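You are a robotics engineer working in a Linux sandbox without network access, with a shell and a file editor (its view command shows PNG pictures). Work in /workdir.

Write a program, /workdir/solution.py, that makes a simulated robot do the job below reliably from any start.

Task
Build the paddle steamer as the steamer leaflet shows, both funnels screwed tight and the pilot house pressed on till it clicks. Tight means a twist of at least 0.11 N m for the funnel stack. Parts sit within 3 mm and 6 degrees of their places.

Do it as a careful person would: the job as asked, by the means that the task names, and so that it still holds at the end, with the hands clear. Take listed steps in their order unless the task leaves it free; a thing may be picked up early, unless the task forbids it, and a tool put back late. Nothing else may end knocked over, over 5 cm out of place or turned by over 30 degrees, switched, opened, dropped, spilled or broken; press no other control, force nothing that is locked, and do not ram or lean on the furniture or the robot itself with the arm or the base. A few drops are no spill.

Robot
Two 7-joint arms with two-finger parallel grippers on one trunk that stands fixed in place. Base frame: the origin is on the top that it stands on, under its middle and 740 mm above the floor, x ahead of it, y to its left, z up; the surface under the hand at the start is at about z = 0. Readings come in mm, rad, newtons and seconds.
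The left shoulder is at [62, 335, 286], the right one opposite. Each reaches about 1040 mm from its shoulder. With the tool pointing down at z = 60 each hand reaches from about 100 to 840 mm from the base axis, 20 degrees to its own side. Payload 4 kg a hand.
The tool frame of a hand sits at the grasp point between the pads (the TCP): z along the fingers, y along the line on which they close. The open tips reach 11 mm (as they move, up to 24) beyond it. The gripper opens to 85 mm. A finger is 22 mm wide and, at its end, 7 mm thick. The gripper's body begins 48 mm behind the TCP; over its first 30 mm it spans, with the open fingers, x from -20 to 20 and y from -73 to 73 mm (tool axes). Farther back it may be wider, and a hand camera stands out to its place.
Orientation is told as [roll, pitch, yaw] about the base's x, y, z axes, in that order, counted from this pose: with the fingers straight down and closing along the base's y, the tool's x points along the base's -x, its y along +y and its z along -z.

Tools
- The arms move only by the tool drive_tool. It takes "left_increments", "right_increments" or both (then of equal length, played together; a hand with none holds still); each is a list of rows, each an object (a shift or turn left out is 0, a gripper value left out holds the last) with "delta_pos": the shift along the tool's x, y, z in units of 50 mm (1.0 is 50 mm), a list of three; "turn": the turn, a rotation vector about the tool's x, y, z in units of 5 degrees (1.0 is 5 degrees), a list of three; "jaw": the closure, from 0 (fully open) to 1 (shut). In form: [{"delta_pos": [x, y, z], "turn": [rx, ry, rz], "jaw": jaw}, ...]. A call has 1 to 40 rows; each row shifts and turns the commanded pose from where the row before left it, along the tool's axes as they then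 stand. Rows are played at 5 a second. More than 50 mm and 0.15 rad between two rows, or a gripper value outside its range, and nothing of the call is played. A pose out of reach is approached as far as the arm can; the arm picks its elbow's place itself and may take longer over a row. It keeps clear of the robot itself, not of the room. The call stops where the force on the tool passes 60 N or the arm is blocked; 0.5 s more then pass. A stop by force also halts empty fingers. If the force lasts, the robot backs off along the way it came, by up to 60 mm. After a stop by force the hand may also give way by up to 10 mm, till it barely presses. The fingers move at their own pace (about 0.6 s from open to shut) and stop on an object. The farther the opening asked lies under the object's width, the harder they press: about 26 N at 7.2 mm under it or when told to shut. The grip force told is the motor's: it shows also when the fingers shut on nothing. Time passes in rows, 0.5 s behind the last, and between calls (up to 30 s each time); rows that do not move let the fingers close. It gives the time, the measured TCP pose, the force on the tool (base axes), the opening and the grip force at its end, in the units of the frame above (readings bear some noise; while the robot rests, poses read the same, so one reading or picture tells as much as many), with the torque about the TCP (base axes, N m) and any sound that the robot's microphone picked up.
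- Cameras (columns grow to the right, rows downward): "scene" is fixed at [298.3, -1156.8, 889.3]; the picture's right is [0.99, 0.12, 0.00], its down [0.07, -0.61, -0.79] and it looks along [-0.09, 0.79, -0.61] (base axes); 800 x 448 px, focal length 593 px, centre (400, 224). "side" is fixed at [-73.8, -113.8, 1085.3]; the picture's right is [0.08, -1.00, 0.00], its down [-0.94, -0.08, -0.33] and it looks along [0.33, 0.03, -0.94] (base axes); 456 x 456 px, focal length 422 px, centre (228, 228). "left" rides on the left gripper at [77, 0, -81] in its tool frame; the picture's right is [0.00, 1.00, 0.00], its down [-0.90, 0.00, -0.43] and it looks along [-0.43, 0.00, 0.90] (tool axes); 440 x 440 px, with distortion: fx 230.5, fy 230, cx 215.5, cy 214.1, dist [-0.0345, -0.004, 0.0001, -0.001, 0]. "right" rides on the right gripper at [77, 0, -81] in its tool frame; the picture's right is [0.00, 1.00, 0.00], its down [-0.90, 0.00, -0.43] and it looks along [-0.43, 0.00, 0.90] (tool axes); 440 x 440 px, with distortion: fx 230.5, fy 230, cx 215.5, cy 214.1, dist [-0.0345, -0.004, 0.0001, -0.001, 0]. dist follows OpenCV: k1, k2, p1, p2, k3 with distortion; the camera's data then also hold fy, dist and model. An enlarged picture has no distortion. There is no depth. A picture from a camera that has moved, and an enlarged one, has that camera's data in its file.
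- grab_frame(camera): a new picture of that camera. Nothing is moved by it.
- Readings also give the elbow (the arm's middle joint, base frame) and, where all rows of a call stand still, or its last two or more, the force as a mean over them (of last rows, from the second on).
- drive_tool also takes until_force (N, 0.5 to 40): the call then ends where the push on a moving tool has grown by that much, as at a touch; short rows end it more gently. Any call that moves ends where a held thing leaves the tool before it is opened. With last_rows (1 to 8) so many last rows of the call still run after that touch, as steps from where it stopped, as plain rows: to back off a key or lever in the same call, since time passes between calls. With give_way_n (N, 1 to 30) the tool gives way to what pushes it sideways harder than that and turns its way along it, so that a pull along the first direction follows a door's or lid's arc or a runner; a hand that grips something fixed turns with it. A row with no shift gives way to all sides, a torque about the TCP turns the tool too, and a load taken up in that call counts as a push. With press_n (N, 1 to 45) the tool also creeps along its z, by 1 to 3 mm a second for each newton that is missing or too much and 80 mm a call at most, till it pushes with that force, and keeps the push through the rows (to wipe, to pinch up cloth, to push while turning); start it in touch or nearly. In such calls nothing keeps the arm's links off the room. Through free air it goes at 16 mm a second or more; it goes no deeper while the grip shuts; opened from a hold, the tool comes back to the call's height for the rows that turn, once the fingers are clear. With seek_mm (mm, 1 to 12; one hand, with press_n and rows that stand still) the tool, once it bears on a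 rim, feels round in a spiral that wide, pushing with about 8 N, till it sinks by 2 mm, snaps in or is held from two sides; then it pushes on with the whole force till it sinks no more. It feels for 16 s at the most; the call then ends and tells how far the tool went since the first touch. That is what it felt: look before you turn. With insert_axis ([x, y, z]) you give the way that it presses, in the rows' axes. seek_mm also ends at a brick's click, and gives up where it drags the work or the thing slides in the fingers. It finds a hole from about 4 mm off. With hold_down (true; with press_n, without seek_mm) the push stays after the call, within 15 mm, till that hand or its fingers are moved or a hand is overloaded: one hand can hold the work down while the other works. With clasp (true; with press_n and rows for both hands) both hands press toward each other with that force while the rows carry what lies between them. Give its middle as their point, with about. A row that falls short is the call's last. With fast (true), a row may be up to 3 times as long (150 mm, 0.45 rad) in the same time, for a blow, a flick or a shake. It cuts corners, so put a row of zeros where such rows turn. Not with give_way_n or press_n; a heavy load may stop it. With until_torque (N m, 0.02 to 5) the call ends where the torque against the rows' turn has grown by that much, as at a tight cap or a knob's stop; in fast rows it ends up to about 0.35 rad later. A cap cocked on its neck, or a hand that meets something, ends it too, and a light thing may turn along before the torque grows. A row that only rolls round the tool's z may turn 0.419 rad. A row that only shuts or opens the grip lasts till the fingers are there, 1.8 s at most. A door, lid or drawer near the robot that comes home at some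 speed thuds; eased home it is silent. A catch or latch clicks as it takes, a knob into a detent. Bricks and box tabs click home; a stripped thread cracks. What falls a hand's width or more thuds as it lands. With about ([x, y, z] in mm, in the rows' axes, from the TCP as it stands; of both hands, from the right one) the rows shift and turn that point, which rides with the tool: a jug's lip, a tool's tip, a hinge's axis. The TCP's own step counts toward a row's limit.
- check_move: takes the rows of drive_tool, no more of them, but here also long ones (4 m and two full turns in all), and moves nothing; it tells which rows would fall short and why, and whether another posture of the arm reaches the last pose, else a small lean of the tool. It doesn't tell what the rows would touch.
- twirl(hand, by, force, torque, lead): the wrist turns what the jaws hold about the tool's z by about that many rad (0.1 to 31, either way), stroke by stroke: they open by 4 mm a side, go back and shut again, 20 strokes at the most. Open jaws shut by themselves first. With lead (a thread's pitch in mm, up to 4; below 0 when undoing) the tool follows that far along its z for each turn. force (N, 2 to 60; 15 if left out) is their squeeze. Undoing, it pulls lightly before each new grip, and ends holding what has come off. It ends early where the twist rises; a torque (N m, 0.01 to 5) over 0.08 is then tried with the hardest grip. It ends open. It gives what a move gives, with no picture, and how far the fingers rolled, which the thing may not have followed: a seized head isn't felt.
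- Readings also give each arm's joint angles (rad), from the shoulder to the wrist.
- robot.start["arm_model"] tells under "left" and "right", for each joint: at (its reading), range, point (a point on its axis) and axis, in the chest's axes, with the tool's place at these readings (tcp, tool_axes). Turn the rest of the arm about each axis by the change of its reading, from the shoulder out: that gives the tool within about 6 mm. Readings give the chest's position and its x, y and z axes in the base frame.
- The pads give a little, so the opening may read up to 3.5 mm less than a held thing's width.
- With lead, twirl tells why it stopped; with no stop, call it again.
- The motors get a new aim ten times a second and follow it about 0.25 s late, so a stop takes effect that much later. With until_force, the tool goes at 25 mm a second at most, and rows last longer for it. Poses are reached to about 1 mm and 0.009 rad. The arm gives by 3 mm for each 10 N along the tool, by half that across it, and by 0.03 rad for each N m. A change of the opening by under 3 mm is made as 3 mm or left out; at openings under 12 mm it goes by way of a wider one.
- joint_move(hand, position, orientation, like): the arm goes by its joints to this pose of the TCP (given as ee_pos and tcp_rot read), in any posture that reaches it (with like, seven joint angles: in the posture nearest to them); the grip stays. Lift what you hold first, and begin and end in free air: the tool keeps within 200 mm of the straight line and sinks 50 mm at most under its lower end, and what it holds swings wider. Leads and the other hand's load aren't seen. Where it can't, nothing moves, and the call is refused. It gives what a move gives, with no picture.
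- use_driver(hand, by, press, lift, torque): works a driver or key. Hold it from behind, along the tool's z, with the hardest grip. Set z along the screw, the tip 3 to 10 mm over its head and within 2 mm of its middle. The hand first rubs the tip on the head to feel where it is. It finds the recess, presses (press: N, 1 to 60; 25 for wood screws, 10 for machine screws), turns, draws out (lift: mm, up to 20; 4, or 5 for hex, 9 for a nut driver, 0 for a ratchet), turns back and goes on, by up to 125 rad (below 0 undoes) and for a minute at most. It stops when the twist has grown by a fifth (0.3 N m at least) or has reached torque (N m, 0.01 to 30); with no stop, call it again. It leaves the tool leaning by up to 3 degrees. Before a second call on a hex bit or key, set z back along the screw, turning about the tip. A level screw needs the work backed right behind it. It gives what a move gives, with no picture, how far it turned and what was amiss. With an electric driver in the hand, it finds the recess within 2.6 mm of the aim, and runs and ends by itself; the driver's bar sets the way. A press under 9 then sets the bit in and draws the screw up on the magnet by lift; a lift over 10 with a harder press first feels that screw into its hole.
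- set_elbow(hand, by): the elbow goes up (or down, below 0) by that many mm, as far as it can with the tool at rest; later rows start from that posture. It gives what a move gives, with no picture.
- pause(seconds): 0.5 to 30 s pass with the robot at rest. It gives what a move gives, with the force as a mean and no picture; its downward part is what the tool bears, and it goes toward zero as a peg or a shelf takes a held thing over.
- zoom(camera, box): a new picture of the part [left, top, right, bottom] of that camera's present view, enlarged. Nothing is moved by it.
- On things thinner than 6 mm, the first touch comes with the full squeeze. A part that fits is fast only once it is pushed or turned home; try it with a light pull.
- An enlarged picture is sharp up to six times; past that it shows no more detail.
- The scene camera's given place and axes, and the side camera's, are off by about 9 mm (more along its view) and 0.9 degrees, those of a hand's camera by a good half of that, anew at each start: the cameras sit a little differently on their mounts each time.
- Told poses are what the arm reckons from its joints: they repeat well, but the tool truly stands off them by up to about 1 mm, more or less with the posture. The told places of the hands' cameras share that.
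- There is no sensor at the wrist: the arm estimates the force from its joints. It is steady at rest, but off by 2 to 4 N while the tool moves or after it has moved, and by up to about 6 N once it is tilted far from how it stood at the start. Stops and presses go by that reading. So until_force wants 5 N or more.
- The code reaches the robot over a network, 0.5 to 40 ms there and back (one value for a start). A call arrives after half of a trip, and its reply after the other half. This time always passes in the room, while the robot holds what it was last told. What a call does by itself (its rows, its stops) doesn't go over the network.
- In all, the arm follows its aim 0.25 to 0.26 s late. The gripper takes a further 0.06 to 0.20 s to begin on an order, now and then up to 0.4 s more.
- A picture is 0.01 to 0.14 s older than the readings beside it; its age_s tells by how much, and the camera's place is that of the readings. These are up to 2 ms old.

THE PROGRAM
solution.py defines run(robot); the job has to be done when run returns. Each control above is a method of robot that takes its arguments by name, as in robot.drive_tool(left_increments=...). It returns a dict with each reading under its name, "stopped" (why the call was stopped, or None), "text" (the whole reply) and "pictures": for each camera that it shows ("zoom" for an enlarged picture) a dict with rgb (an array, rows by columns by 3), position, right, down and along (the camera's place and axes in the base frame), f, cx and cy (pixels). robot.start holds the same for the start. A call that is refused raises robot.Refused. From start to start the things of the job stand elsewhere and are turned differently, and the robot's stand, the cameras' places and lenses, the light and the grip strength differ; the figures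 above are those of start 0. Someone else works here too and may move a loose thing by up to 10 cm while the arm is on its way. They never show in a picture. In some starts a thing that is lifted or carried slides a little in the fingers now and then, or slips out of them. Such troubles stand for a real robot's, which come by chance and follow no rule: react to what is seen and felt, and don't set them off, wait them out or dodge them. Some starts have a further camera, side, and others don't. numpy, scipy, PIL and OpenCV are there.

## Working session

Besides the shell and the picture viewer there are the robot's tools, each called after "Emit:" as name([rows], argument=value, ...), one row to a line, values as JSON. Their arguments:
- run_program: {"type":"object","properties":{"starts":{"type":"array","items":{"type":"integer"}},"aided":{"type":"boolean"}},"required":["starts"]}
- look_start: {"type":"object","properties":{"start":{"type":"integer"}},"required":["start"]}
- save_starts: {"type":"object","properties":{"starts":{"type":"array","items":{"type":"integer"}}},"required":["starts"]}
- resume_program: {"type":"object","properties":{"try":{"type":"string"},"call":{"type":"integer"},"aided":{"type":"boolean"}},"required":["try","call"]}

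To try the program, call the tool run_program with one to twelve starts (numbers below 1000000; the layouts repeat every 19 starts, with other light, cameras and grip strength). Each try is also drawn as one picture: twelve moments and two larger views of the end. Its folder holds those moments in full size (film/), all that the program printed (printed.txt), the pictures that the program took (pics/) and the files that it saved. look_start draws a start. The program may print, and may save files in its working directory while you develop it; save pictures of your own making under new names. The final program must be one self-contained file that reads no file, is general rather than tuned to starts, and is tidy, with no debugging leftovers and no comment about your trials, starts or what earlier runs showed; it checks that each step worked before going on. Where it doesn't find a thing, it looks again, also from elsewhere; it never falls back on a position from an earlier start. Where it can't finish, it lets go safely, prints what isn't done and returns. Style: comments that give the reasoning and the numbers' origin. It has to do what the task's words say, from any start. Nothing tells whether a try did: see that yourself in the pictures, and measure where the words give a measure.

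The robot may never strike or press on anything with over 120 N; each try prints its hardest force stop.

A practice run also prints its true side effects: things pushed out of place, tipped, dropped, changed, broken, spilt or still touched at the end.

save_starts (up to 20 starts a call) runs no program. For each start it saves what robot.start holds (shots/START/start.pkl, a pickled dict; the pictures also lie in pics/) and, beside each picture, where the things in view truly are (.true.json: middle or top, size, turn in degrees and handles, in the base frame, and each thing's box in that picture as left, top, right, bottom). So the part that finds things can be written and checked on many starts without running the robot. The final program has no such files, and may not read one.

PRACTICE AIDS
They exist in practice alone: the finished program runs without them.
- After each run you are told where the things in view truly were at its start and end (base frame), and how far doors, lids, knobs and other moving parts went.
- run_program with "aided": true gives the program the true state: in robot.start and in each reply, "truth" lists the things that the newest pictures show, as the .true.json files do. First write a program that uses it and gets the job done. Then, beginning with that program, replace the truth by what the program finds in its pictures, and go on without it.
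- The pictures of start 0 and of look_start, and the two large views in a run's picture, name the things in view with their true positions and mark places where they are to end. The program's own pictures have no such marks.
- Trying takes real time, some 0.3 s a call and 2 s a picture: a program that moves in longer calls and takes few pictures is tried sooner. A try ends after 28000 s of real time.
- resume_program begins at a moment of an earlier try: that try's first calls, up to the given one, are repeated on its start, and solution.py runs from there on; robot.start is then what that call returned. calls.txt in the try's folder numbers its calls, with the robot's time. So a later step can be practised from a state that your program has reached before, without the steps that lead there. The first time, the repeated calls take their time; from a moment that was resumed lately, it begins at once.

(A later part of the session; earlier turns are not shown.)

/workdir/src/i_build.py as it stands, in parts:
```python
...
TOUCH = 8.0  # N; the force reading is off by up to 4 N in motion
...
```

Emit:
run_program(starts=[0,2,4,5])

```text
start 0: the program ran to its end; ended at 608 s after 408 calls; force stops 0; side effects: boat saloon is still touched; picture: runs/013_start0/film.png
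truly, at the start (base frame, mm): steamer hull middle [313.0, -46.0, 54.0], turned -171.0 degrees; saloon block middle [179.0, 346.0, 24.0], turned -79.0 degrees; promenade deck middle [300.0, 271.0, 21.0], turned -93.0 degrees; berth block middle [211.0, -451.0, 22.0], turned -110.0 degrees; steamer roof middle [313.0, -361.0, 26.0], turned -95.0 degrees; paddle wheel middle [419.0, 279.0, 33.0], turned 34.0 degrees; toy barrel middle [330.0, 400.0, 24.0], turned -171.0 degrees; toy barrel middle [201.0, 228.0, 24.0], turned -26.0 degrees; toy flagstaff middle [328.0, -252.0, 44.0], turned -172.0 degrees; funnel stack middle [274.0, -229.0, 20.0], turned 165.0 degrees; funnel stack middle [436.0, -267.0, 21.0], turned 160.0 degrees; pilot house middle [346.0, -515.0, 14.0], turned -161.0 degrees; tower leaflet middle [604.0, -275.0, 133.0], turned -90.0 degrees; steamer leaflet middle [604.0, 185.0, 133.0], turned -90.0 degrees; fittings board middle [319.0, -357.0, 9.0], turned -95.0 degrees; long notched log middle [477.0, -751.0, 145.0], turned -90.0 degrees
truly, at the end (base frame, mm): steamer hull middle [313.0, -46.0, 54.0], turned -171.0 degrees; saloon block middle [320.0, -47.0, 151.0], turned -171.0 degrees; promenade deck middle [300.0, 271.0, 21.0], turned -93.0 degrees; berth block middle [211.0, -451.0, 22.0], turned -110.0 degrees; steamer roof middle [313.0, -361.0, 26.0], turned -95.0 degrees; paddle wheel middle [447.0, -25.0, 30.0], turned 9.0 degrees; toy barrel middle [206.0, -47.0, 33.0], turned 147.0 degrees; toy barrel middle [211.0, -78.0, 33.0], turned -13.0 degrees; toy flagstaff middle [328.0, -252.0, 44.0], turned -172.0 degrees; funnel stack middle [274.0, -229.0, 20.0], turned 165.0 degrees; funnel stack middle [436.0, -267.0, 21.0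], turned 160.0 degrees; pilot house middle [346.0, -515.0, 14.0], turned -161.0 degrees; fittings board middle [319.0, -357.0, 9.0], turned -95.0 degrees; deck board middle [305.0, 274.0, 9.0], turned -93.0 degrees; tower leaflet middle [604.0, -275.0, 133.0], turned -90.0 degrees; steamer leaflet middle [604.0, 185.0, 133.0], turned -90.0 degrees
Not done: the saloon block could not be built in

start 2: the program ran to its end; ended at 332 s after 325 calls; force stops 0; side effects: boat saloon is still touched; picture: runs/013_start2/film.png
truly, at the start (base frame, mm): steamer hull middle [266.0, 126.0, 54.0], turned 30.0 degrees; saloon block middle [180.0, 443.0, 24.0], turned -36.0 degrees; promenade deck middle [315.0, 426.0, 21.0], turned -90.0 degrees; berth block middle [191.0, -100.0, 22.0], turned 131.0 degrees; steamer roof middle [223.0, -223.0, 23.0], turned -5.0 degrees; paddle wheel middle [424.0, 550.0, 33.0], turned 46.0 degrees; toy barrel middle [385.0, 437.0, 24.0], turned -95.0 degrees; toy barrel middle [294.0, 541.0, 24.0], turned 129.0 degrees; toy flagstaff middle [279.0, -67.0, 44.0], turned 41.0 degrees; funnel stack middle [422.0, -151.0, 21.0], turned 161.0 degrees; funnel stack middle [330.0, -305.0, 21.0], turned 134.0 degrees; pilot house middle [362.0, -189.0, 24.0], turned -71.0 degrees; steamer leaflet middle [584.0, 386.0, 133.0], turned -90.0 degrees; tower leaflet middle [604.0, -75.0, 133.0], turned -90.0 degrees; deck board middle [320.0, 429.0, 9.0], turned -90.0 degrees; fittings board middle [299.0, -184.0, 9.0], turned -90.0 degrees
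truly, at the end (base frame, mm): steamer hull middle [267.0, 126.0, 54.0], turned 30.0 degrees; saloon block middle [179.0, 444.0, 214.0], turned -36.0 degrees; promenade deck middle [315.0, 426.0, 21.0], turned -90.0 degrees; berth block middle [191.0, -100.0, 22.0], turned 131.0 degrees; steamer roof middle [223.0, -223.0, 23.0], turned -5.0 degrees; paddle wheel middle [150.0, 59.0, 30.0], turned -151.0 degrees; toy barrel middle [351.0, 192.0, 33.0], turned -98.0 degrees; toy barrel middle [367.0, 164.0, 33.0], turned 90.0 degrees; toy flagstaff middle [279.0, -67.0, 44.0], turned 41.0 degrees; funnel stack middle [422.0, -151.0, 21.0], turned 161.0 degrees; funnel stack middle [330.0, -305.0, 21.0], turned 134.0 degrees; pilot house middle [362.0, -189.0, 24.0], turned -71.0 degrees; deck board middle [320.0, 429.0, 9.0], turned -90.0 degrees; steamer leaflet middle [584.0, 386.0, 133.0], turned -90.0 degrees
truly, parts that move: mitre lock knob turns from 0 (shut) to 120 (open) degrees: -0 at the start, -0 to -0 on the way, -0 at the end
Not done: the saloon block could not be built in

start 4: the program ran to its end; ended at 164 s after 94 calls; force stops 0; side effects: none; picture: runs/013_start4/film.png
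truly, at the start (base frame, mm): steamer hull middle [308.0, 94.0, 54.0], turned 29.0 degrees; saloon block middle [178.0, 441.0, 24.0], turned 6.0 degrees; promenade deck middle [296.0, 468.0, 21.0], turned -86.0 degrees; berth block middle [265.0, -173.0, 22.0], turned 93.0 degrees; steamer roof middle [450.0, -273.0, 22.0], turned 98.0 degrees; paddle wheel middle [390.0, 556.0, 33.0], turned -86.0 degrees; toy barrel middle [269.0, 350.0, 24.0], turned -5.0 degrees; toy barrel middle [177.0, 354.0, 24.0], turned -72.0 degrees; toy flagstaff middle [332.0, -353.0, 35.0], turned -5.0 degrees; funnel stack middle [105.0, -91.0, 12.0], turned -175.0 degrees; funnel stack middle [253.0, -299.0, 21.0], turned 165.0 degrees; pilot house middle [415.0, -87.0, 24.0], turned -37.0 degrees; steamer leaflet middle [596.0, 329.0, 133.0], turned -91.0 degrees; tower leaflet middle [604.0, -125.0, 133.0], turned -90.0 degrees; fittings board middle [336.0, -194.0, 9.0], turned -92.0 degrees; deck board middle [301.0, 470.0, 9.0], turned -86.0 degrees
truly, at the end (base frame, mm): steamer hull middle [308.0, 94.0, 54.0], turned 29.0 degrees; saloon block middle [178.0, 441.0, 24.0], turned 6.0 degrees; promenade deck middle [296.0, 468.0, 21.0], turned -86.0 degrees; berth block middle [265.0, -173.0, 22.0], turned 93.0 degrees; steamer roof middle [450.0, -273.0, 22.0], turned 98.0 degrees; paddle wheel middle [390.0, 556.0, 33.0], turned -86.0 degrees; toy barrel middle [393.0, 160.0, 33.0], turned 10.0 degrees; toy barrel middle [177.0, 354.0, 24.0], turned -72.0 degrees; toy flagstaff middle [332.0, -353.0, 35.0], turned -5.0 degrees; funnel stack middle [105.0, -91.0, 12.0], turned -175.0 degrees; funnel stack middle [253.0, -299.0, 21.0], turned 165.0 degrees; pilot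 house middle [415.0, -87.0, 24.0], turned -37.0 degrees; deck board middle [301.0, 470.0, 9.0], turned -86.0 degrees; steamer leaflet middle [596.0, 329.0, 133.0], turned -91.0 degrees
Not done: the barrel could not be built in

start 5: the program ran to its end; ended at 415 s after 198 calls; force stops 0; side effects: none; picture: runs/013_start5/film.png
truly, at the start (base frame, mm): steamer hull middle [274.0, 35.0, 54.0], turned -158.0 degrees; saloon block middle [183.0, 325.0, 24.0], turned 72.0 degrees; promenade deck middle [316.0, 372.0, 21.0], turned -94.0 degrees; berth block middle [205.0, -252.0, 22.0], turned 150.0 degrees; steamer roof middle [312.0, -259.0, 26.0], turned -92.0 degrees; paddle wheel middle [422.0, 478.0, 33.0], turned -136.0 degrees; toy barrel middle [331.0, 247.0, 24.0], turned -85.0 degrees; toy barrel middle [491.0, 192.0, 11.0], turned -88.0 degrees; toy flagstaff middle [187.0, -158.0, 44.0], turned -139.0 degrees; funnel stack middle [458.0, -155.0, 20.0], turned 98.0 degrees; funnel stack middle [216.0, -350.0, 21.0], turned 119.0 degrees; pilot house middle [331.0, -95.0, 14.0], turned -171.0 degrees; tower leaflet middle [604.0, -175.0, 133.0], turned -90.0 degrees; fittings board middle [317.0, -255.0, 9.0], turned -92.0 degrees; steamer leaflet middle [604.0, 285.0, 133.0], turned -90.0 degrees; deck board middle [321.0, 374.0, 9.0], turned -94.0 degrees
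truly, at the end (base frame, mm): steamer hull middle [274.0, 34.0, 54.0], turned -157.0 degrees; saloon block middle [183.0, 325.0, 24.0], turned 72.0 degrees; promenade deck middle [316.0, 372.0, 21.0], turned -94.0 degrees; berth block middle [205.0, -252.0, 22.0], turned 150.0 degrees; steamer roof middle [312.0, -259.0, 26.0], turned -92.0 degrees; paddle wheel middle [422.0, 478.0, 33.0], turned -136.0 degrees; toy barrel middle [183.0, -22.0, 33.0], turned 165.0 degrees; toy barrel middle [491.0, 192.0, 11.0], turned -88.0 degrees; toy flagstaff middle [187.0, -158.0, 44.0], turned -139.0 degrees; funnel stack middle [458.0, -155.0, 20.0], turned 98.0 degrees; funnel stack middle [216.0, -350.0, 21.0], turned 119.0 degrees; pilot house middle [331.0, -95.0, 14.0], turned -171.0 degrees; steamer leaflet middle [604.0, 285.0, 133.0], turned -90.0 degrees; deck board middle [321.0, 374.0, 9.0], turned -94.0 degrees; tower leaflet middle [604.0, -175.0, 133.0], turned -90.0 degrees
Not done: the barrel could not be built in
```

```bash
cd /workdir && cat > dev/lg.sh <<'E'
#!/bin/bash
# lg.sh run from to [width]: log lines by call number, without inner fits and joint moves
grep -v '~' runs/$1/log.txt | awk -v a=$2 -v b=$3 '$1>=a && $1<=b' | grep -v '> joint.* | *$' | sed -E 's/ M\[[^]]*\]//; s/ +/ /g; s/\[ /[/g; s/ \]/]/g; s/ \| *$//; s/ cpu0//; s/zyz\[0. 0. 0.\]//; s/\{.until_force.: ([0-9]+).0\}/u\1/; s/STOP stopped in row ([0-9]+): the force on the tool changed by as much as was asked[^|]*/TOUCH\1/' | cut -c1-${4:-200}
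E
chmod +x dev/lg.sh; grep -n '!!\|# build_in' runs/013_start*/log.txt | sed -E 's/runs.013_//; s/log.txt:[0-9]+://; s/ +/ /g' | cut -c1-150
```

```text
start0/ 57 84.7 # build_in BARREL [106. 16. 33.5] zyz[0. 0. 0.]
start0/ 68 131.6 !! fit_on NoWay the left arm can't get there
start0/ 108 184.2 # build_in BARREL [106. -16. 33.5] zyz[0. 0. 0.]
start0/ 141 225.2 # build_in WHEEL [-135.3 0. 30. ] zyz[0. 0. 0.]
start0/ 215 304.7 # build_in SALOON [-7. 0. 24.] zyz[0. 0. 0.]
start0/ 240 341.3 !! fit_on Trouble the hull is not where it was
start0/ 259 375.1 !! fit_on Trouble the hull is not where it was
start0/ 269 396.8 !! fit_on NoWay the left arm can't get there
start0/ 308 444.0 !! fit_on Trouble the hull is not where it was
start0/ 328 474.9 !! fit_on Trouble the hull is not where it was
start0/ 347 504.5 !! fit_on Trouble the hull is not where it was
start0/ 361 537.9 !! set_down Trouble the saloon block slipped out of the fingers
start0/ 389 578.6 !! fit_on Trouble the hull is not where it was
start0/ 408 608.3 !! fit_on Trouble the hull is not where it was
start0/ 408 608.3 !! build_in Trouble the saloon block could not be built in
start2/ 59 90.5 # build_in BARREL [106. 16. 33.5] zyz[0. 0. 0.]
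start2/ 90 156.0 # build_in BARREL [106. -16. 33.5] zyz[0. 0. 0.]
start2/ 97 168.0 !! reach Trouble the barrel is not where it was
start2/ 104 178.6 !! reach Trouble the barrel is not where it was
start2/ 139 219.2 # build_in WHEEL [-135.3 0. 30. ] zyz[0. 0. 0.]
start2/ 210 298.8 # build_in SALOON [-7. 0. 24.] zyz[0. 0. 0.]
start2/ 225 317.2 !! fit_on NoWay the left arm can't get there
start2/ 237 318.9 !! set_down Trouble there is no free place for the saloon block
start2/ 248 318.9 !! set_down Trouble there is no free place for the saloon block
start2/ 259 318.9 !! set_down Trouble there is no free place for the saloon block
start2/ 270 318.9 !! set_down Trouble there is no free place for the saloon block
start2/ 281 318.9 !! set_down Trouble there is no free place for the saloon block
start2/ 292 318.9 !! set_down Trouble there is no free place for the saloon block
start2/ 303 318.9 !! set_down Trouble there is no free place for the saloon block
start2/ 314 318.9 !! set_down Trouble there is no free place for the saloon block
start2/ 325 318.9 !! set_down Trouble there is no free place for the saloon block
start2/ 325 318.9 !! build_in Trouble the saloon block could not be built in
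start4/ 60 89.6 # build_in BARREL [106. 16. 33.5] zyz[0. 0. 0.]
start4/ 91 153.8 # build_in BARREL [106. -16. 33.5] zyz[0. 0. 0.]
start4/ 94 163.6 !! reach Trouble the barrel lies otherwise than was thought
start4/ 94 163.6 !! plan Trouble there is no room to take hold of the barrel
start4/ 94 163.6 !! plan Trouble there is no room to take hold of the barrel
start4/ 94 163.6 !! plan Trouble there is no room to take hold of the barrel
start4/ 94 163.6 !! plan Trouble there is no room to take hold of the barrel
start4/ 94 163.6 !! plan Trouble there is no room to take hold of the barrel
start4/ 94 163.6 !! plan Trouble there is no room to take hold of the barrel
start4/ 94 163.6 !! plan Trouble there is no room to take hold of the barrel
start4/ 94 163.6 !! plan Trouble there is no room to take hold of the barrel
start4/ 94 163.6 !! plan Trouble there is no room to take hold of the barrel
start4/ 94 163.6 !! build_in Trouble the barrel could not be built in
start5/ 58 87.9 # build_in BARREL [106. 16. 33.5] zyz[0. 0. 0.]
start5/ 89 152.9 # build_in BARREL [106. -16. 33.5] zyz[0. 0. 0.]
start5/ 94 163.7 !! reach Trouble the barrel lies otherwise than was thought
start5/ 101 173.9 !! reach Trouble the barrel is not where it was
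start5/ 113 203.8 !! reach Trouble the barrel is not where it was
start5/ 125 233.8 !! reach Trouble the barrel is not where it was
start5/ 137 263.6 !! reach Trouble the barrel is not where it was
start5/ 149 293.4 !! reach Trouble the barrel is not where it was
start5/ 161 323.2 !! reach Trouble the barrel is not where it was
start5/ 173 353.2 !! reach Trouble the barrel is not where it was
start5/ 185 382.9 !! reach Trouble the barrel is not where it was
start5/ 197 412.8 !! reach Trouble the barrel is not where it was
start5/ 197 412.8 !! build_in Trouble the barrel could not be built in
```

```bash
cd /workdir && dev/lg.sh 013_start0 57 245 170
```

```text
 57 84.7 e15 fit HULL v24-35 span16 moved[0.6 2.37 0.27 -0. 0.02 0.09] share 0.94 [0.55 4. 7.73 -0.15 0.24 0.31]
 57 84.7 e22 find HULL [312.2 -46.9 54.1] [312.1 -47. 0.] zyz[31.3 0.1 157.5]
 57 84.7 e35 find SALOON [176.7 348.4 21.1] [176.3 348.6 6.1] zyz[-26.8 1.4 -52.9]
 57 84.7 e42 find DECK [299.6 271.3 20.3] [299.5 271.3 16.3] zyz[-10.3 2.1 -83.]
 57 84.7 e55 find BERTH [209.3 -451.3 22.6] [208.9 -451.2 9.6] zyz[-3.7 1.7 -106.5]
 57 84.7 e62 find ROOF [312.3 -361.3 27.1] [312.1 -361.3 18.6] zyz[11.9 1.1 -106.5]
 57 84.7 e72 find WHEEL [419. 280.2 28.7] [419. 280.2 28.7] zyz[103.5 0.6 -69.2]
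 57 84.7 e85 find TRAY [305.6 272.3 9.1] [305.6 272.4 0.1] zyz[-67.1 0.1 -26.2]
 57 84.7 e98 find TRAY [317.6 -358. 9.9] [317.6 -358. 0.9] zyz[70.9 0. -165.6]
 57 84.7 e102 find HOUSE [344.1 -514.8 15.4] [339.3 -500.7 14.8] zyz[-71.3 87.7 -179.8]
 57 84.7 e109 find FUNNEL [434.4 -267.6 21.9] [421.7 -290.8 20.7] zyz[61.2 87.4 180.]
 57 84.7 e116 find FUNNEL [272.6 -230.1 20.3] [267.6 -256.1 20.8] zyz[79.1 91.1 -180.]
 57 84.7 e120 find BARREL [200.5 227.2 23.3] [200.5 227.2 23.3] zyz[-158.7 0.9 35.2]
 57 84.7 e124 find BARREL [330.1 400.9 24.2] [330.1 400.9 24.2] zyz[-144.6 1.4 -26.9]
 57 84.7 e137 find FLAGSTAFF [327.3 -252.8 45.4] [319.1 -253.8 10.4] zyz[-140.9 0.3 -31.2]
 57 84.7 # build_in BARREL [106. 16. 33.5] 
 57 84.7 # offset BARREL@[201. 227. 23.] [106. 16. 33.5] 
 57 84.7 = offset 306.41 -10.09 0.95
 57 84.7 # plan BARREL@[201. 227. 23.] [106. 16. 33.5] 
 57 84.7 = plan plan left cost 6.2 w22.4 tip[-0. -1.8 -2.] tilt30 direct cpu1
 57 84.7 # pick_up BARREL@[201. 227. 23.] plan left cost 6.2 w22.4 tip[-0. -1.8 -2.] tilt30 direct
 57 84.7 # reach BARREL@[201. 227. 23.] plan left cost 6.2 w22.4 tip[-0. -1.8 -2.] tilt30 direct
 60 121.4 e138 fit BARREL v36-36 span6 moved[1.15 2.27 -3.38 0.67 1.42 0.24] share 0.98 merit 1.42 8:0.90 9:0.65
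 61 125.2 > drive l 16 u12 [209.9 223.4 71.9] tilt31 gap38.4 F[-2.2 0. 3.1] err[-0.42 -0.27 -0.22]
 62 125.2 e139 fit BARREL v37-37 span3 moved[-0.04 0.18 3.25 -1.24 -2.74 0.18] share 0.89 merit 1.33 8:0.93 9:0.53
 62 125.2 e140 fit BARREL v36-37 span2 moved[-0.14 0.11 -0.31 0.85 1.15 0.57] share 0.90 merit 1.33 8:0.90 9:0.43
 63 127.5 > drive l 8 u12 [209.9 224.3 41.3] tilt30 gap38.4 F[-0.6 -1.3 1.] err[0.2 0.11 -0.19]
 64 127.5 e141 fit BARREL v38-38 span3 moved[0.83 -0.98 0.63 -3.1 -2.9 0.36] share 0.93 merit 1.39 8:0.95 9:0.61
 64 127.5 e142 fit BARREL v36-38 span2 moved[-0.02 0.08 -0.92 1.03 0.86 0.65] share 0.84 merit 1.28 8:0.92 9:0.37
 65 128.5 > drive l 1 [209.9 224.3 41.4] tilt30 gap22.1 F[-0.7 -1.1 1.4] err[0.2 0.11 -0.09]
 66 128.5 e143+0 grip BARREL change [0.46 2.17 -0.76 -0.31 -1.38 -0.21] share 0.95 best 0.95
 67 129.9 > drive l 4 [210.3 224. 56.6] tilt30 gap22.1 F[0.3 0.7 -0.7] err[0.6 -0.19 0.11]
 68 131.6 > drive l 6 [209.9 223.7 169.8] tilt30 gap22.1 F[-0.9 0.3 1.2] err[0.2 -0.49 0.15]
 68 131.6 # fit_on left [106. 16. 33.5] 
 68 131.6 !! fit_on NoWay the left arm can't get there
 68 131.6 # set_down left
 70 133.6 e144+0 grip BARREL change [0.15 0.85 -0.63 -1.11 2.72 -0.74] share 0.88 best 0.88
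 71 139.0 > drive l 24 u12 [209.5 97.9 52.3] tilt31 gap22.1 F[-1.2 -0.3 0.4] err[0.22 0.24 0.31]
 72 139.0 e145+0 grip BARREL change [-0.08 -0.11 -0.52 0.44 -2.37 0.33] share 0.92 best 0.92
 73 140.4 > drive l 4 u12 [209.6 97.9 35.] tilt34 gap22.1 F[1. -0.5 0.9] err[-0.01 0.3 -0.18]
 73 140.4 # feel_down left [209.6 97.6 28.2] zyz[180. 146.1 -178.7] 0
 74 142.7 > drive l 10 u8 [208.9 97.8 31.7] tilt34 gap22.1 F[2. -0.5 0.8] err[-0.71 0.2 5.52] STOP stopped in row 9 (left hand): the force on the tool changed by as much 
 74 142.7 = feel_down 3.52
 74 142.7 # let_go left
 75 143.8 > drive l 1 [210. 98. 31.7] tilt34 gap39.1 F[1.2 -1. -0.2] err[1.1 0.2 0.]
 75 143.8 # offset BARREL@[199. 100. 15.] [106. 16. 33.5] 
 75 143.8 = offset 179.56 -18.06 0.26
 75 143.8 # plan BARREL@[199. 100. 15.] [106. 16. 33.5] 
 75 143.8 = plan plan left cost 5.1 w22.4 tip[-0. -1.6 -4.8] tilt15 direct cpu1
 75 143.8 # pick_up BARREL@[199. 100. 15.] plan left cost 5.1 w22.4 tip[-0. -1.6 -4.8] tilt15 direct
 75 143.8 # reach BARREL@[199. 100. 15.] plan left cost 5.1 w22.4 tip[-0. -1.6 -4.8] tilt15 direct
 76 147.0 > drive l 7 [210. 98.3 162.2] tilt34 gap39.1 F[-1.1 -1.3 0.2] err[1.1 0.5 1.1]
 79 150.9 e146 fit BARREL v42-42 span6 moved[1.05 -1.22 -1.57 0.01 0.28 0.05] share 0.42 merit 0.80 8:0.79 9:0.41
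 80 155.5 > drive l 20 u12 [205.7 98.2 65.] tilt15 gap38.9 F[-1.4 0. 1.1] err[0.69 -0.79 -0.34]
 81 155.5 e147 fit BARREL v43-43 span3 moved[0.12 0.55 1.04 0.71 -4.47 0.02] share 0.73 merit 1.15 8:0.82 9:0.97
 81 155.5 e148 fit BARREL v42-43 span2 moved[0.12 0.1 -0.16 0.74 -0.48 -0.48] share 0.56 merit 0.97 8:0.82 9:0.76
 82 157.8 > drive l 8 u12 [204. 98.6 32.8] tilt10 gap38.9 F[1.1 0. 1.2] err[0.33 -0.54 -0.41]
 83 157.8 e149 fit BARREL v44-44 span3 moved[-1.37 -0.44 0.79 -1.69 4.5 0.01] share 0.71 merit 1.11 8:0.78 9:0.97
 83 157.8 e150 fit BARREL v42-44 span2 moved[-0.03 0.03 0.05 0.17 0.06 0.03] share 0.64 merit 1.04 8:0.79 9:0.92
 84 159.1 > drive l 1 [203.9 98.7 32.8] tilt10 gap22.1 F[1.3 -0.1 2.4] err[0.23 -0.44 -0.41]
 85 159.1 e151+15 grip BARREL change [-0.04 1.08 0.25 -0.02 -0.12 -0.01] share 0.66 best 0.67
 86 161.4 > drive l 4 [203.9 99.1 48.3] tilt10 gap22.1 F[-1.1 0.5 0.] err[0.23 -0.04 0.09]
 87 163.3 > drive l 7 [204.4 98.9 168.6] tilt10 gap22.1 F[-0.7 -1.4 0.4] err[0.73 -0.24 -0.09]
 87 163.3 # fit_on left [106. 16. 33.5] 
 88 165.5 # side_look left HULL@[312. -47. 54.]
 91 167.4 e167 fit HULL v46-47 span6 moved[1.47 2.33 0.46 -0.04 -0.04 0.1] share 0.96 merit 1.44 2:0.97 4:0.84
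 91 167.4 e168 fit HULL v46-47 span6 moved[5.37 2.82 0.72 -0.01 -0.12 0.04] share 0.41 merit 0.80 2:0.82 4:0.27
 92 169.5 = side_look ..
 93 169.5 e169+15 grip BARREL change [0.8 0.39 0.1 0.02 0.82 0.02] share 0.73 best 0.73
 95 169.5 e185 fit HULL v49-50 span3 moved[-0.12 0.26 -0.35 0.09 -0.05 0.05] share 0.97 merit 1.47 2:1.00
 95 169.5 e186 fit HULL v46-50 span2 moved[-0.03 -0.09 0.22 -0.08 0.05 -0.03] share 0.96 merit 1.45 2:0.98 4:0.85
 96 175.5 > drive l 22 u12 [215.5 -80.2 63.1] tilt10 gap22.1 F[-0.8 0.7 2.7] err[-0.02 0.28 0.26]
 97 175.5 e187+15 grip BARREL change [-0.17 0.01 -0.57 0.05 0.06 0.01] share 0.74 best 0.74
 99 175.5 e203 fit HULL v52-53 span3 moved[0.34 -0.02 0.2 0.06 -0.06 0.05] share 1.00 merit 1.49 2:0.99
 99 175.5 e204 fit HULL v46-53 span2 moved[-0.03 -0.09 -0.08 -0.07 0.06 -0.04] share 0.97 merit 1.45 2:0.98 4:0.85
 100 177.2 > drive l 1 u12 [215.9 -80.5 59.8] tilt10 gap22.1 F[-2.6 0.5 1.7] err[0.33 0.01 0.37]
 100 177.2 # feel_down left [215.6 -80.5 50.9] zyz[151.1 170.1 172.1] 5.50
 101 180.1 > drive l 12 u8 [215.7 -80.6 51.] tilt10 gap22.1 F[-1.2 0.2 4.8] err[0.13 -0.09 2.57]
 101 180.1 = feel_down 0.07
 102 180.1 e205+15 grip BARREL change [0.85 0.02 -0.18 0.11 2.02 0.07] share 0.63 best 0.64
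 102 180.1 # let_go left
 103 182.4 > drive l 1 [215.7 -80.5 51.] tilt10 gap26.9 F[-1. -0.5 0.5] err[0. 0.1 0.]
 103 182.4 # inspect left BARREL@[211. -77. 34.]
 105 184.2 > drive l 6 [215.2 -80.2 159.3] tilt10 gap26.9 F[1. 1.5 -1.7] err[-0.5 0.4 -2.82]
 108 184.2 e221 fit BARREL v55-58 span3 moved[-0.02 0.21 0.76 -0.14 0.05 0.01] share 0.73 merit 1.11 8:0.76 9:0.95
 108 184.2 e222 fit HULL v57-58 span3 moved[-0.04 -0.04 0.25 0.09 -0.06 -0.11] share 0.99 merit 1.49 2:1.00
 108 184.2 # offset BARREL@[211. -76. 35.] [106. 16. 33.5] 
 108 184.2 = offset 0.64 1.08 2.26
 108 184.2 # build_in BARREL [106. -16. 33.5] 
 108 184.2 # offset BARREL@[330. 401. 24.] [106. -16. 33.5] 
 108 184.2 = offset 462.81 -10.00 1.41
 108 184.2 # plan BARREL@[330. 401. 24.] [106. -16. 33.5] 
 108 184.2 = plan plan left cost 5.1 w22.4 tip[0. 0. -5.] tilt0 direct cpu1
 108 184.2 # pick_up BARREL@[330. 401. 24.] plan left cost 5.1 w22.4 tip[0. 0. -5.] tilt0 direct
 108 184.2 # reach BARREL@[330. 401. 24.] plan left cost 5.1 w22.4 tip[0. 0. -5.] tilt0 direct
 111 190.8 e223 fit BARREL v59-59 span6 moved[-0.06 0.54 0.59 -0.83 -0.37 0.21] share 0.52 merit 0.96 8:0.88 9:0.76
 112 195.0 > drive l 18 u12 [329.7 401.8 74.4] tilt1 gap38.9 F[0.5 2.3 0.4] err[0.14 0.38 -0.45]
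 113 195.0 e224 fit BARREL v60-60 span3 moved[-0.51 0.02 -0.2 -0.35 2.16 -0.] share 0.84 merit 1.29 8:0.91 9:0.81
 113 195.0 e225 fit BARREL v59-60 span2 moved[0.09 -0.01 0.17 0.11 -0.13 0.11] share 0.72 merit 1.17 8:0.90 9:0.86
 114 197.2 > drive l 8 u12 [329.7 401.5 43.] tilt1 gap38.9 F[0.1 1.2 0.1] err[-0.11 -0.01 -0.49]
 115 197.2 e226 fit BARREL v61-61 span3 moved[-0.04 0.04 -0.2 -0.08 -0.19 0.16] share 0.58 merit 0.95 8:0.71 9:0.99
 115 197.2 e227 fit BARREL v59-61 span2 moved[0.07 -0.04 0.16 0.03 0.16 0.1] share 0.67 merit 1.09 8:0.84 9:0.86
 116 198.4 > drive l 1 [329.7 401.5 43.2] tilt1 gap22.1 F[0.1 1.3 0.1] err[-0.11 -0.01 -0.29]
 117 198.4 e228+15 grip BARREL change [-0.25 -1.1 0.29 -0.1 -0.03 0.] share 0.66 best 0.72
 118 200.6 > drive l 4 [329.8 401.4 57.6] tilt0 gap22.1 F[-1.2 0.4 0.1] err[-0.01 -0.11 -0.89]
 119 202.3 > drive l 6 [329.5 402.4 170.3] tilt0 gap22.1 F[0.9 -0.1 0.2] err[-0.31 0.89 -0.48]
 119 202.3 # fit_on left [106. -16. 33.5] 
 121 207.6 # side_look left HULL@[314. -45. 55.]
 124 209.1 e244 fit HULL v63-64 span6 moved[-0.68 0.21 -0.4 0. 0.01 0.03] share 0.93 merit 1.41 2:0.96 4:0.85
 124 209.1 e245 fit HULL v63-64 span6 moved[3.27 0.8 -0.29 0. -0.02 -0.02] share 0.43 merit 0.81 2:0.80 4:0.26
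 125 210.7 = side_look ..
 126 210.7 e246+15 grip BARREL change [-0.39 0.47 1.26 0.26 0.62 -0.] share 0.66 best 0.66
 128 210.7 e262 fit HULL v66-67 span3 moved[0.24 -0.12 0.52 -0.05 0.01 0.02] share 0.98 merit 1.47 2:0.99
 128 210.7 e263 fit HULL v63-67 span2 moved[-0. 0.01 -0.03 0.01 -0.01 -0.01] share 0.94 merit 1.43 2:0.97 4:0.84
 129 216.4 > drive l 21 u12 [206. -46.2 65.3] tilt1 gap22.1 F[-0.3 1.4 0.4] err[0.27 -0.21 -0.46]
 130 216.4 e264+15 grip BARREL change [-0.53 0.05 0.53 0.5 -0.15 -0.01] share 0.76 best 0.76
 132 216.4 e280 fit HULL v69-70 span3 moved[-0.14 -0.06 0.17 0.02 -0.04 0.] share 0.92 merit 1.40 2:0.96
 132 216.4 e281 fit HULL v63-70 span2 moved[-0. -0. -0.04 -0.02 0.03 0.] share 0.94 merit 1.42 2:0.97 4:0.82
 133 218.1 > drive l 1 u12 [205.6 -45.8 63.1] tilt1 gap22.1 F[-1. 0.9 0.5] err[-0.38 0.61 -0.3]
 133 218.1 # feel_down left [206. -46.4 54.9] zyz[157. 179.3 43.6] 5.50
 134 221.1 > drive l 12 u8 [206. -46.6 54.5] tilt1 gap22.1 F[-1.6 0.6 5.7] err[0.02 -0.19 2.1]
 134 221.1 = feel_down -0.40
 135 221.1 e282+15 grip BARREL change [0.09 0.23 0.05 -1.47 0.04 0.01] share 0.51 best 0.52
 135 221.1 # let_go left
 136 223.4 > drive l 1 [205.9 -46.5 54.5] tilt1 gap38.9 F[-0.9 0.1 0.8] err[-0.08 -0.09 2.1]
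 136 223.4 # inspect left BARREL@[206. -46. 34.]
 138 225.2 > drive l 6 [205.9 -45.7 160.] tilt1 gap38.9 F[-1. -0.1 -0.8] err[-0.08 0.71 0.31]
 141 225.2 e298 fit BARREL v72-75 span3 moved[0.28 0.38 -0.06 0.75 -1.09 -0.] share 0.65 merit 1.04 8:0.75 9:0.93
 141 225.2 e299 fit HULL v74-75 span3 moved[0.22 0.35 -0.21 -0.01 -0.03 0.01] share 0.98 merit 1.47 2:0.99
 141 225.2 # offset BARREL@[206. -45. 34.] [106. -16. 33.5] 
 141 225.2 = offset 0.35 -0.25 0.14
 141 225.2 # build_in WHEEL [-135.3 0. 30.] 
 141 225.2 # offset WHEEL@[419. 280. 29.] [-135.3 0. 30.] 
 141 225.2 = offset 304.77 -1.87 25.44
 141 225.2 # plan WHEEL@[419. 280. 29.] [-135.3 0. 30.] 
 141 225.2 = plan plan left cost 4.6 w47.6 tip[0. 0. -12.5] tilt0 direct
 141 225.2 # pick_up WHEEL@[419. 280. 29.] plan left cost 4.6 w47.6 tip[0. 0. -12.5] tilt0 direct
 141 225.2 # reach WHEEL@[419. 280. 29.] plan left cost 4.6 w47.6 tip[0. 0. -12.5] tilt0 direct
 143 228.9 e300 fit WHEEL v76-76 span6 moved[0.16 0.21 4.14 0.84 0.19 -0.06] share 0.73 merit 1.22 4:0.95 7:0.97
 143 228.9 e301 fit WHEEL v76-76 span6 moved[0.16 0.21 4.14 9.3 -12.2 -0.02] share 0.72 merit 1.21 4:0.95 7:0.97
 143 228.9 e302 fit WHEEL v76-76 span6 moved[0.17 0.21 4.15 -7.62 12.58 -0.11] share 0.73 merit 1.22 4:0.95 7:0.97
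 144 232.7 > drive l 15 u12 [418.5 279.8 85.9] tilt0 gap63.9 F[-2.1 0.2 0.8] err[-0.68 -0.59 -0.46]
 145 232.7 e303 fit WHEEL v77-77 span3 moved[-0.16 0.07 0.41 0.02 -0.05 -0.] share 0.87 merit 1.33 4:0.94 7:0.92
 145 232.7 e304 fit WHEEL v76-77 span2 moved[0.07 -0.11 0.25 -0.14 -0.03 0.02] share 0.81 merit 1.29 4:0.95 7:0.95
 146 235.4 > drive l 10 u12 [418.7 279.8 42.1] tilt0 gap63.9 F[-0.1 2.3 -0.4] err[-0.38 -0.57 0.17]
 147 235.4 e305 fit WHEEL v78-78 span3 moved[-0.14 -0.18 0.23 -0.2 -0.14 0.14] share 0.85 merit 1.30 4:0.95 7:0.90
 147 235.4 e306 fit WHEEL v76-78 span2 moved[0.02 -0. 0.04 0.04 0.06 -0.08] share 0.81 merit 1.28 4:0.94 7:0.93
 148 237.1 > drive l 1 [418.7 280. 42.4] tilt0 gap47.6 F[0.9 1.6 0.2] err[-0.38 -0.37 0.47]
 149 237.1 e307+0 grip WHEEL change [-0.18 -0.22 0.28 0.35 0.09 -0.2] share 0.81 best 0.81
 150 238.5 > drive l 4 [419.1 280.1 56.5] tilt0 gap47.6 F[0.2 0.9 0.1] err[0.02 -0.27 -0.43]
 151 240.2 > drive l 6 [419.3 280.1 169.6] tilt0 gap47.6 F[0.2 1.1 -0.5] err[0.22 -0.27 -0.18]
 151 240.2 # fit_on left [-135.3 0. 30.] 
 152 242.5 # side_look left HULL@[313. -44. 55.]
 155 243.9 e308 fit HULL v80-81 span6 moved[-0.13 -0.07 -0.4 0.02 0.04 0.03] share 0.92 merit 1.39 2:0.95 4:0.87
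 155 243.9 e309 fit HULL v80-81 span6 moved[3.8 0.5 -0.08 0. 0.03 0.] share 0.39 merit 0.76 2:0.79 4:0.26
 156 245.8 = side_look ..
 157 245.8 e310+15 grip WHEEL change [-0.81 0.36 -6.41 -0.54 -1.86 -0.04] share 0.24 best 0.85
 159 245.8 e326 fit HULL v83-84 span3 moved[-0.02 -0.48 -0. -0.04 -0.04 -0.03] share 0.94 merit 1.40 2:0.93 4:0.82
 159 245.8 e327 fit HULL v80-84 span2 moved[-0.02 0.01 -0.05 0. 0.01 0.01] share 0.92 merit 1.39 2:0.94 4:0.83
 160 252.0 > drive l 23 u12 [445.7 -25. 56.6] tilt2 gap47.6 F[0.1 0. 1.5] err[-1.03 -0.26 -1.27]
 162 252.0 e328+0 grip WHEEL change [0.39 -0.22 -0.29 -0.21 0.37 -0.18] share 0.83 best 0.83
 164 252.0 e329 fit HULL v87-88 span3 moved[-0.23 0.15 0.03 0.05 0.01 0.01] share 0.89 merit 1.32 2:0.87 4:0.79
 164 252.0 e330 fit HULL v80-88 span2 moved[0.01 -0.02 0.01 -0.04 -0.01 -0.01] share 0.92 merit 1.38 2:0.93 4:0.82
 165 253.1 > drive l 1 u12 [445.3 -24.1 53.6] tilt2 gap47.6 F[-2.1 0.4 0.9] err[-0.93 0.18 -1.]
 165 253.1 # feel_down left [446.2 -24.3 32.6] zyz[-72.1 178.5 -170.6] 19
 166 257.4 > drive l 19 u8 [445.9 -24.3 32.8] tilt1 gap47.6 F[-0.1 2. 5.1] err[-0.33 -0.02 2.2]
 166 257.4 = feel_down 0.20
 168 257.4 e331+15 grip WHEEL change [0.18 0.01 -0.23 -0.23 -0.19 0.12] share 0.68 best 0.69
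 168 257.4 # let_go left
 169 260.4 > drive l 1 [445.9 -24.3 32.6] tilt2 gap52.4 F[1. 0.8 0.3] err[-0.33 -0.02 2.]
 169 260.4 # inspect left WHEEL@[446. -24. 31.]
 172 262.3 > drive l 7 [445.9 -25. 156.4] tilt2 gap52.4 F[0.4 0.8 -0.3] err[-0.33 -0.72 -0.6]
 175 262.3 e347 fit WHEEL v91-95 span3 moved[-0.05 -0.09 0.01 1.26 -8.9 -0.03] share 0.81 merit 1.23 4:0.86 7:0.83
 175 262.3 e348 fit HULL v91-95 span3 moved[0. 0.01 0.31 -0.01 0.02 -0.11] share 0.93 merit 1.37 2:0.91 4:0.83
 175 262.3 # offset WHEEL@[446. -24. 31.] [-135.3 0. 30.] 
 175 262.3 = offset 0.42 0.18 8.95
 175 262.3 # plan WHEEL@[446. -24. 31.] [-135.3 0. 30.] 
 175 262.3 = plan plan left cost 8.9 w47.6 tip[-0. -4.5 -16.8] tilt30 direct
 175 262.3 # pick_up WHEEL@[446. -24. 31.] plan left cost 8.9 w47.6 tip[-0. -4.5 -16.8] tilt30 direct
 175 262.3 # reach WHEEL@[446. -24. 31.] plan left cost 8.9 w47.6 tip[-0. -4.5 -16.8] tilt30 direct
 178 268.1 e349 fit WHEEL v96-96 span6 moved[-0.2 0.12 0.09 0.29 -0.04 0.12] share 0.88 merit 1.36 4:0.80 7:0.98
 178 268.1 e350 fit WHEEL v96-96 span6 moved[-1.01 -0.06 1.77 0.86 -4.48 0.06] share 0.68 merit 1.16 4:0.79 7:0.98
 178 268.1 e351 fit WHEEL v96-96 span6 moved[5.23 0.78 11.37 0.12 -10.76 0.87] share 0.43 merit 0.80 4:0.85 7:0.74
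 179 271.9 > drive l 14 u12 [444.6 -17.8 95.6] tilt31 gap55.2 F[0.1 2.1 0.] err[-0.31 0.15 0.2]
 180 271.9 e352 fit WHEEL v97-97 span3 moved[-0.19 0.26 -0.23 -0.13 0.54 -0.02] share 0.91 merit 1.38 4:0.93 7:0.96
 180 271.9 e353 fit WHEEL v96-97 span2 moved[0.07 0. 0.1 0.12 -0.33 -0.02] share 0.88 merit 1.36 4:0.84 7:0.97
 181 275.3 > drive l 14 u12 [445. -17.7 32.5] tilt31 gap55.2 F[1.1 -0.7 0.1] err[0.2 -0.02 0.37]
 183 275.3 e354 fit WHEEL v98-99 span3 moved[0.37 -0.49 0.31 0.96 0.49 0.27] share 0.61 merit 1.09 7:0.97
 183 275.3 e355 fit WHEEL v96-99 span2 moved[0.08 -0.1 0.05 -0.7 -0.33 -0.17] share 0.78 merit 1.26 4:0.85 7:0.97
 184 277.2 > drive l 1 [445.2 -17.5 32.4] tilt31 gap48.8 F[0.7 -0.3 1.6] err[0.4 0.18 0.27]
 186 277.2 e356+15 grip WHEEL change [-1.18 -0.37 0.83 -5.57 0.84 -3.72] share 0.65 best 0.97
 187 279.7 > drive l 4 [445.1 -17.1 47.3] tilt31 gap48.8 F[-1.1 1.1 1.7] err[0.3 0.58 0.17]
 188 281.4 > drive l 6 [444.8 -17.6 165.3] tilt31 gap48.8 F[-0.2 2.2 -2.5] err[0. 0.08 0.48]
 188 281.4 # fit_on left [-135.3 0. 30.] 
 189 282.3 # side_look left HULL@[313. -45. 55.]
 193 286.3 e372 fit HULL v102-103 span6 moved[0.67 0.4 -0.34 0.07 0.05 0.11] share 0.94 merit 1.41 2:0.95 4:0.84
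 193 286.3 e373 fit HULL v102-103 span6 moved[4.72 1.13 -0.01 0.06 -0. 0.15] share 0.53 merit 0.92 2:0.80 4:0.28
 195 290.4 = side_look ..
 197 290.4 e374+0 grip WHEEL change [-0.19 0.11 0.15 0.14 0.04 -0.07] share 0.98 best 0.98
 199 290.4 e375 fit HULL v106-107 span3 moved[-0.28 -0.21 -0. -0.07 -0.06 0.03] share 0.97 merit 1.45 2:0.99 4:0.80
 199 290.4 e376 fit HULL v102-107 span2 moved[-0.01 0.02 0.06 0.01 0.03 -0.02] share 0.95 merit 1.43 2:0.96 4:0.82
 200 295.6 > drive l 22 u12 [445. -17.6 56.7] tilt30 gap48.1 F[0.8 0. 3.] err[-0.6 -0.1 -1.37]
 202 295.6 e377+0 grip WHEEL change [-0.07 0.18 -0.08 3.44 -0.02 2.01] share 0.98 best 0.98
 204 295.6 e378 fit HULL v110-111 span3 moved[-0.12 0.25 -0.22 -0.03 -0.04 0.02] share 0.92 merit 1.39 2:0.95 4:0.80
 204 295.6 e379 fit HULL v102-111 span2 moved[0.01 0.03 0.1 0.02 0.04 -0.03] share 0.95 merit 1.42 2:0.95 4:0.80
 205 296.7 > drive l 1 u12 [444.9 -17.2 53.2] tilt29 gap48.1 F[-0.1 1.4 0.5] err[-0.98 0.08 -1.75]
 205 296.7 # feel_down left [445.9 -17.3 33.] zyz[-76.4 150.4 -174.2] 19
 206 301.0 > drive l 19 u8 [445. -17.9 32.2] tilt30 gap48.1 F[1.5 -1.8 6.1] err[-0.88 -0.62 1.25]
 206 301.0 = feel_down -0.75
 208 301.0 e380+0 grip WHEEL change [0.3 -0.67 -0.09 0.32 0.03 0.16] share 0.95 best 0.95
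 208 301.0 # let_go left
 209 302.7 > drive l 1 [444.8 -17.7 32.1] tilt30 gap54.5 F[0.2 -1.7 0.7] err[-1.08 -0.42 1.15]
 209 302.7 # inspect left WHEEL@[447. -24. 30.]
 212 304.7 > drive l 7 [443.5 -16.8 159.4] tilt30 gap54.5 F[0. 0.1 -0.2] err[-2.38 0.48 -1.21]
 215 304.7 e381 fit WHEEL v114-118 span3 moved[-0.15 0.16 0.21 0.33 0.88 -0.11] share 0.90 merit 1.39 4:0.72 7:0.98
 215 304.7 e382 fit HULL v114-118 span3 moved[0.04 -0.53 0.07 -0.02 -0.04 0.02] share 0.90 merit 1.36 2:0.94 4:0.88
 215 304.7 # offset WHEEL@[447. -24. 30.] [-135.3 0. 30.] 
 215 304.7 = offset 0.34 -0.42 0.40
 215 304.7 # build_in SALOON [-7. 0. 24.] 
 215 304.7 # offset SALOON@[177. 348. 21.] [-7. 0. 24.] 
 215 304.7 = offset 417.67 -17.59 91.33
 215 304.7 # plan SALOON@[177. 348. 21.] [-7. 0. 24.] 
 215 304.7 = plan plan left cost 9.5 w52.0 tip[9.6 0. 18.6] tilt45 direct cpu1
 215 304.7 # pick_up SALOON@[177. 348. 21.] plan left cost 9.5 w52.0 tip[9.6 0. 18.6] tilt45 direct
 215 304.7 # reach SALOON@[177. 348. 21.] plan left cost 9.5 w52.0 tip[9.6 0. 18.6] tilt45 direct
 219 322.1 e383 fit SALOON v119-119 span6 moved[2.97 -1.42 3.13 -0.83 -1.41 0.34] share 1.00 merit 1.46 3:0.96
 219 322.1 e384 fit SALOON v119-119 span6 moved[3.07 -1.33 3.02 -0.99 -1.68 0.35] share 0.82 merit 1.28 3:0.95
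 219 322.1 e385 fit SALOON v119-119 span6 moved[2.24 -0.98 3.15 -0.83 -1.41 0.34] share 1.00 merit 1.46 3:0.96
 219 322.1 e386 fit SALOON v119-119 span6 moved[2.19 -0.8 3.03 -1.02 -1.69 0.35] share 0.82 merit 1.28 3:0.95
 220 326.4 > drive l 18 u12 [183.3 324. 70.4] tilt45 gap68.3 F[-1.3 1.5 0.5] err[-0.33 0.19 -0.47]
 222 326.4 e387 fit SALOON v120-121 span3 moved[-0.08 0.3 -0.37 0.38 0.18 -0.04] share 1.00 merit 1.47 3:0.97
 222 326.4 e388 fit SALOON v119-121 span2 moved[0.01 -0.02 0.02 -0.04 -0.02 0.01] share 1.00 merit 1.47 3:0.96
 223 328.5 > drive l 7 u12 [183.2 323.8 41.6] tilt45 gap68.3 F[-1.9 1.9 0.7] err[-0.44 -0.09 -0.06]
 225 328.5 e389 fit SALOON v122-123 span3 moved[0.03 0.14 -0.01 0.06 -0.01 0.01] share 1.00 merit 1.47 3:0.98 9:0.21
 225 328.5 e390 fit SALOON v119-123 span2 moved[-0.01 -0.01 -0.01 -0.01 0.03 0.] share 1.00 merit 1.47 3:0.97
 226 330.2 > drive l 1 [183.1 323.9 41.8] tilt45 gap52.0 F[-1.9 0.8 1.7] err[-0.54 0.01 0.14]
 228 330.2 e391+0 grip SALOON change [-0.16 0.52 0.4 0.06 0.15 -0.07] share 1.00 best 1.00
 229 331.6 > drive l 4 [183. 324. 56.7] tilt45 gap52.0 F[-2. 3. -0.5] err[-0.64 0.11 0.04]
 230 333.4 > drive l 6 [183.6 324.6 171.] tilt45 gap52.0 F[-2.3 1.4 0.5] err[-0.04 0.71 0.5]
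 230 333.4 # fit_on left [-7. 0. 24.] 
 232 337.6 # side_look left HULL@[313. -45. 54.]
 235 339.3 e392 fit HULL v126-127 span6 moved[-0.54 0.13 -0.86 0.02 0.16 -0.1] share 0.86 merit 1.32 2:0.95 4:0.82
 235 339.3 e393 fit HULL v126-127 span6 moved[3.48 0.48 -0.24 0.05 0.06 -0.17] share 0.64 merit 1.05 2:0.80
 236 341.3 = side_look ..
 238 341.3 e394+0 grip SALOON change [-0.69 -2.31 0.05 -0.38 0.31 -0.15] share 1.00 best 1.00
 240 341.3 e395 fit HULL v130-131 span3 moved[0. 0. 0. 0. 0. 0.] share 0.00 merit 0.00 
 240 341.3 !! fit_on Trouble the hull is not where it was
 240 341.3 # regain HULL@[313. -44. 54.]
 240 341.3 # search HULL [312.84 -44.46 53.54] ..
```

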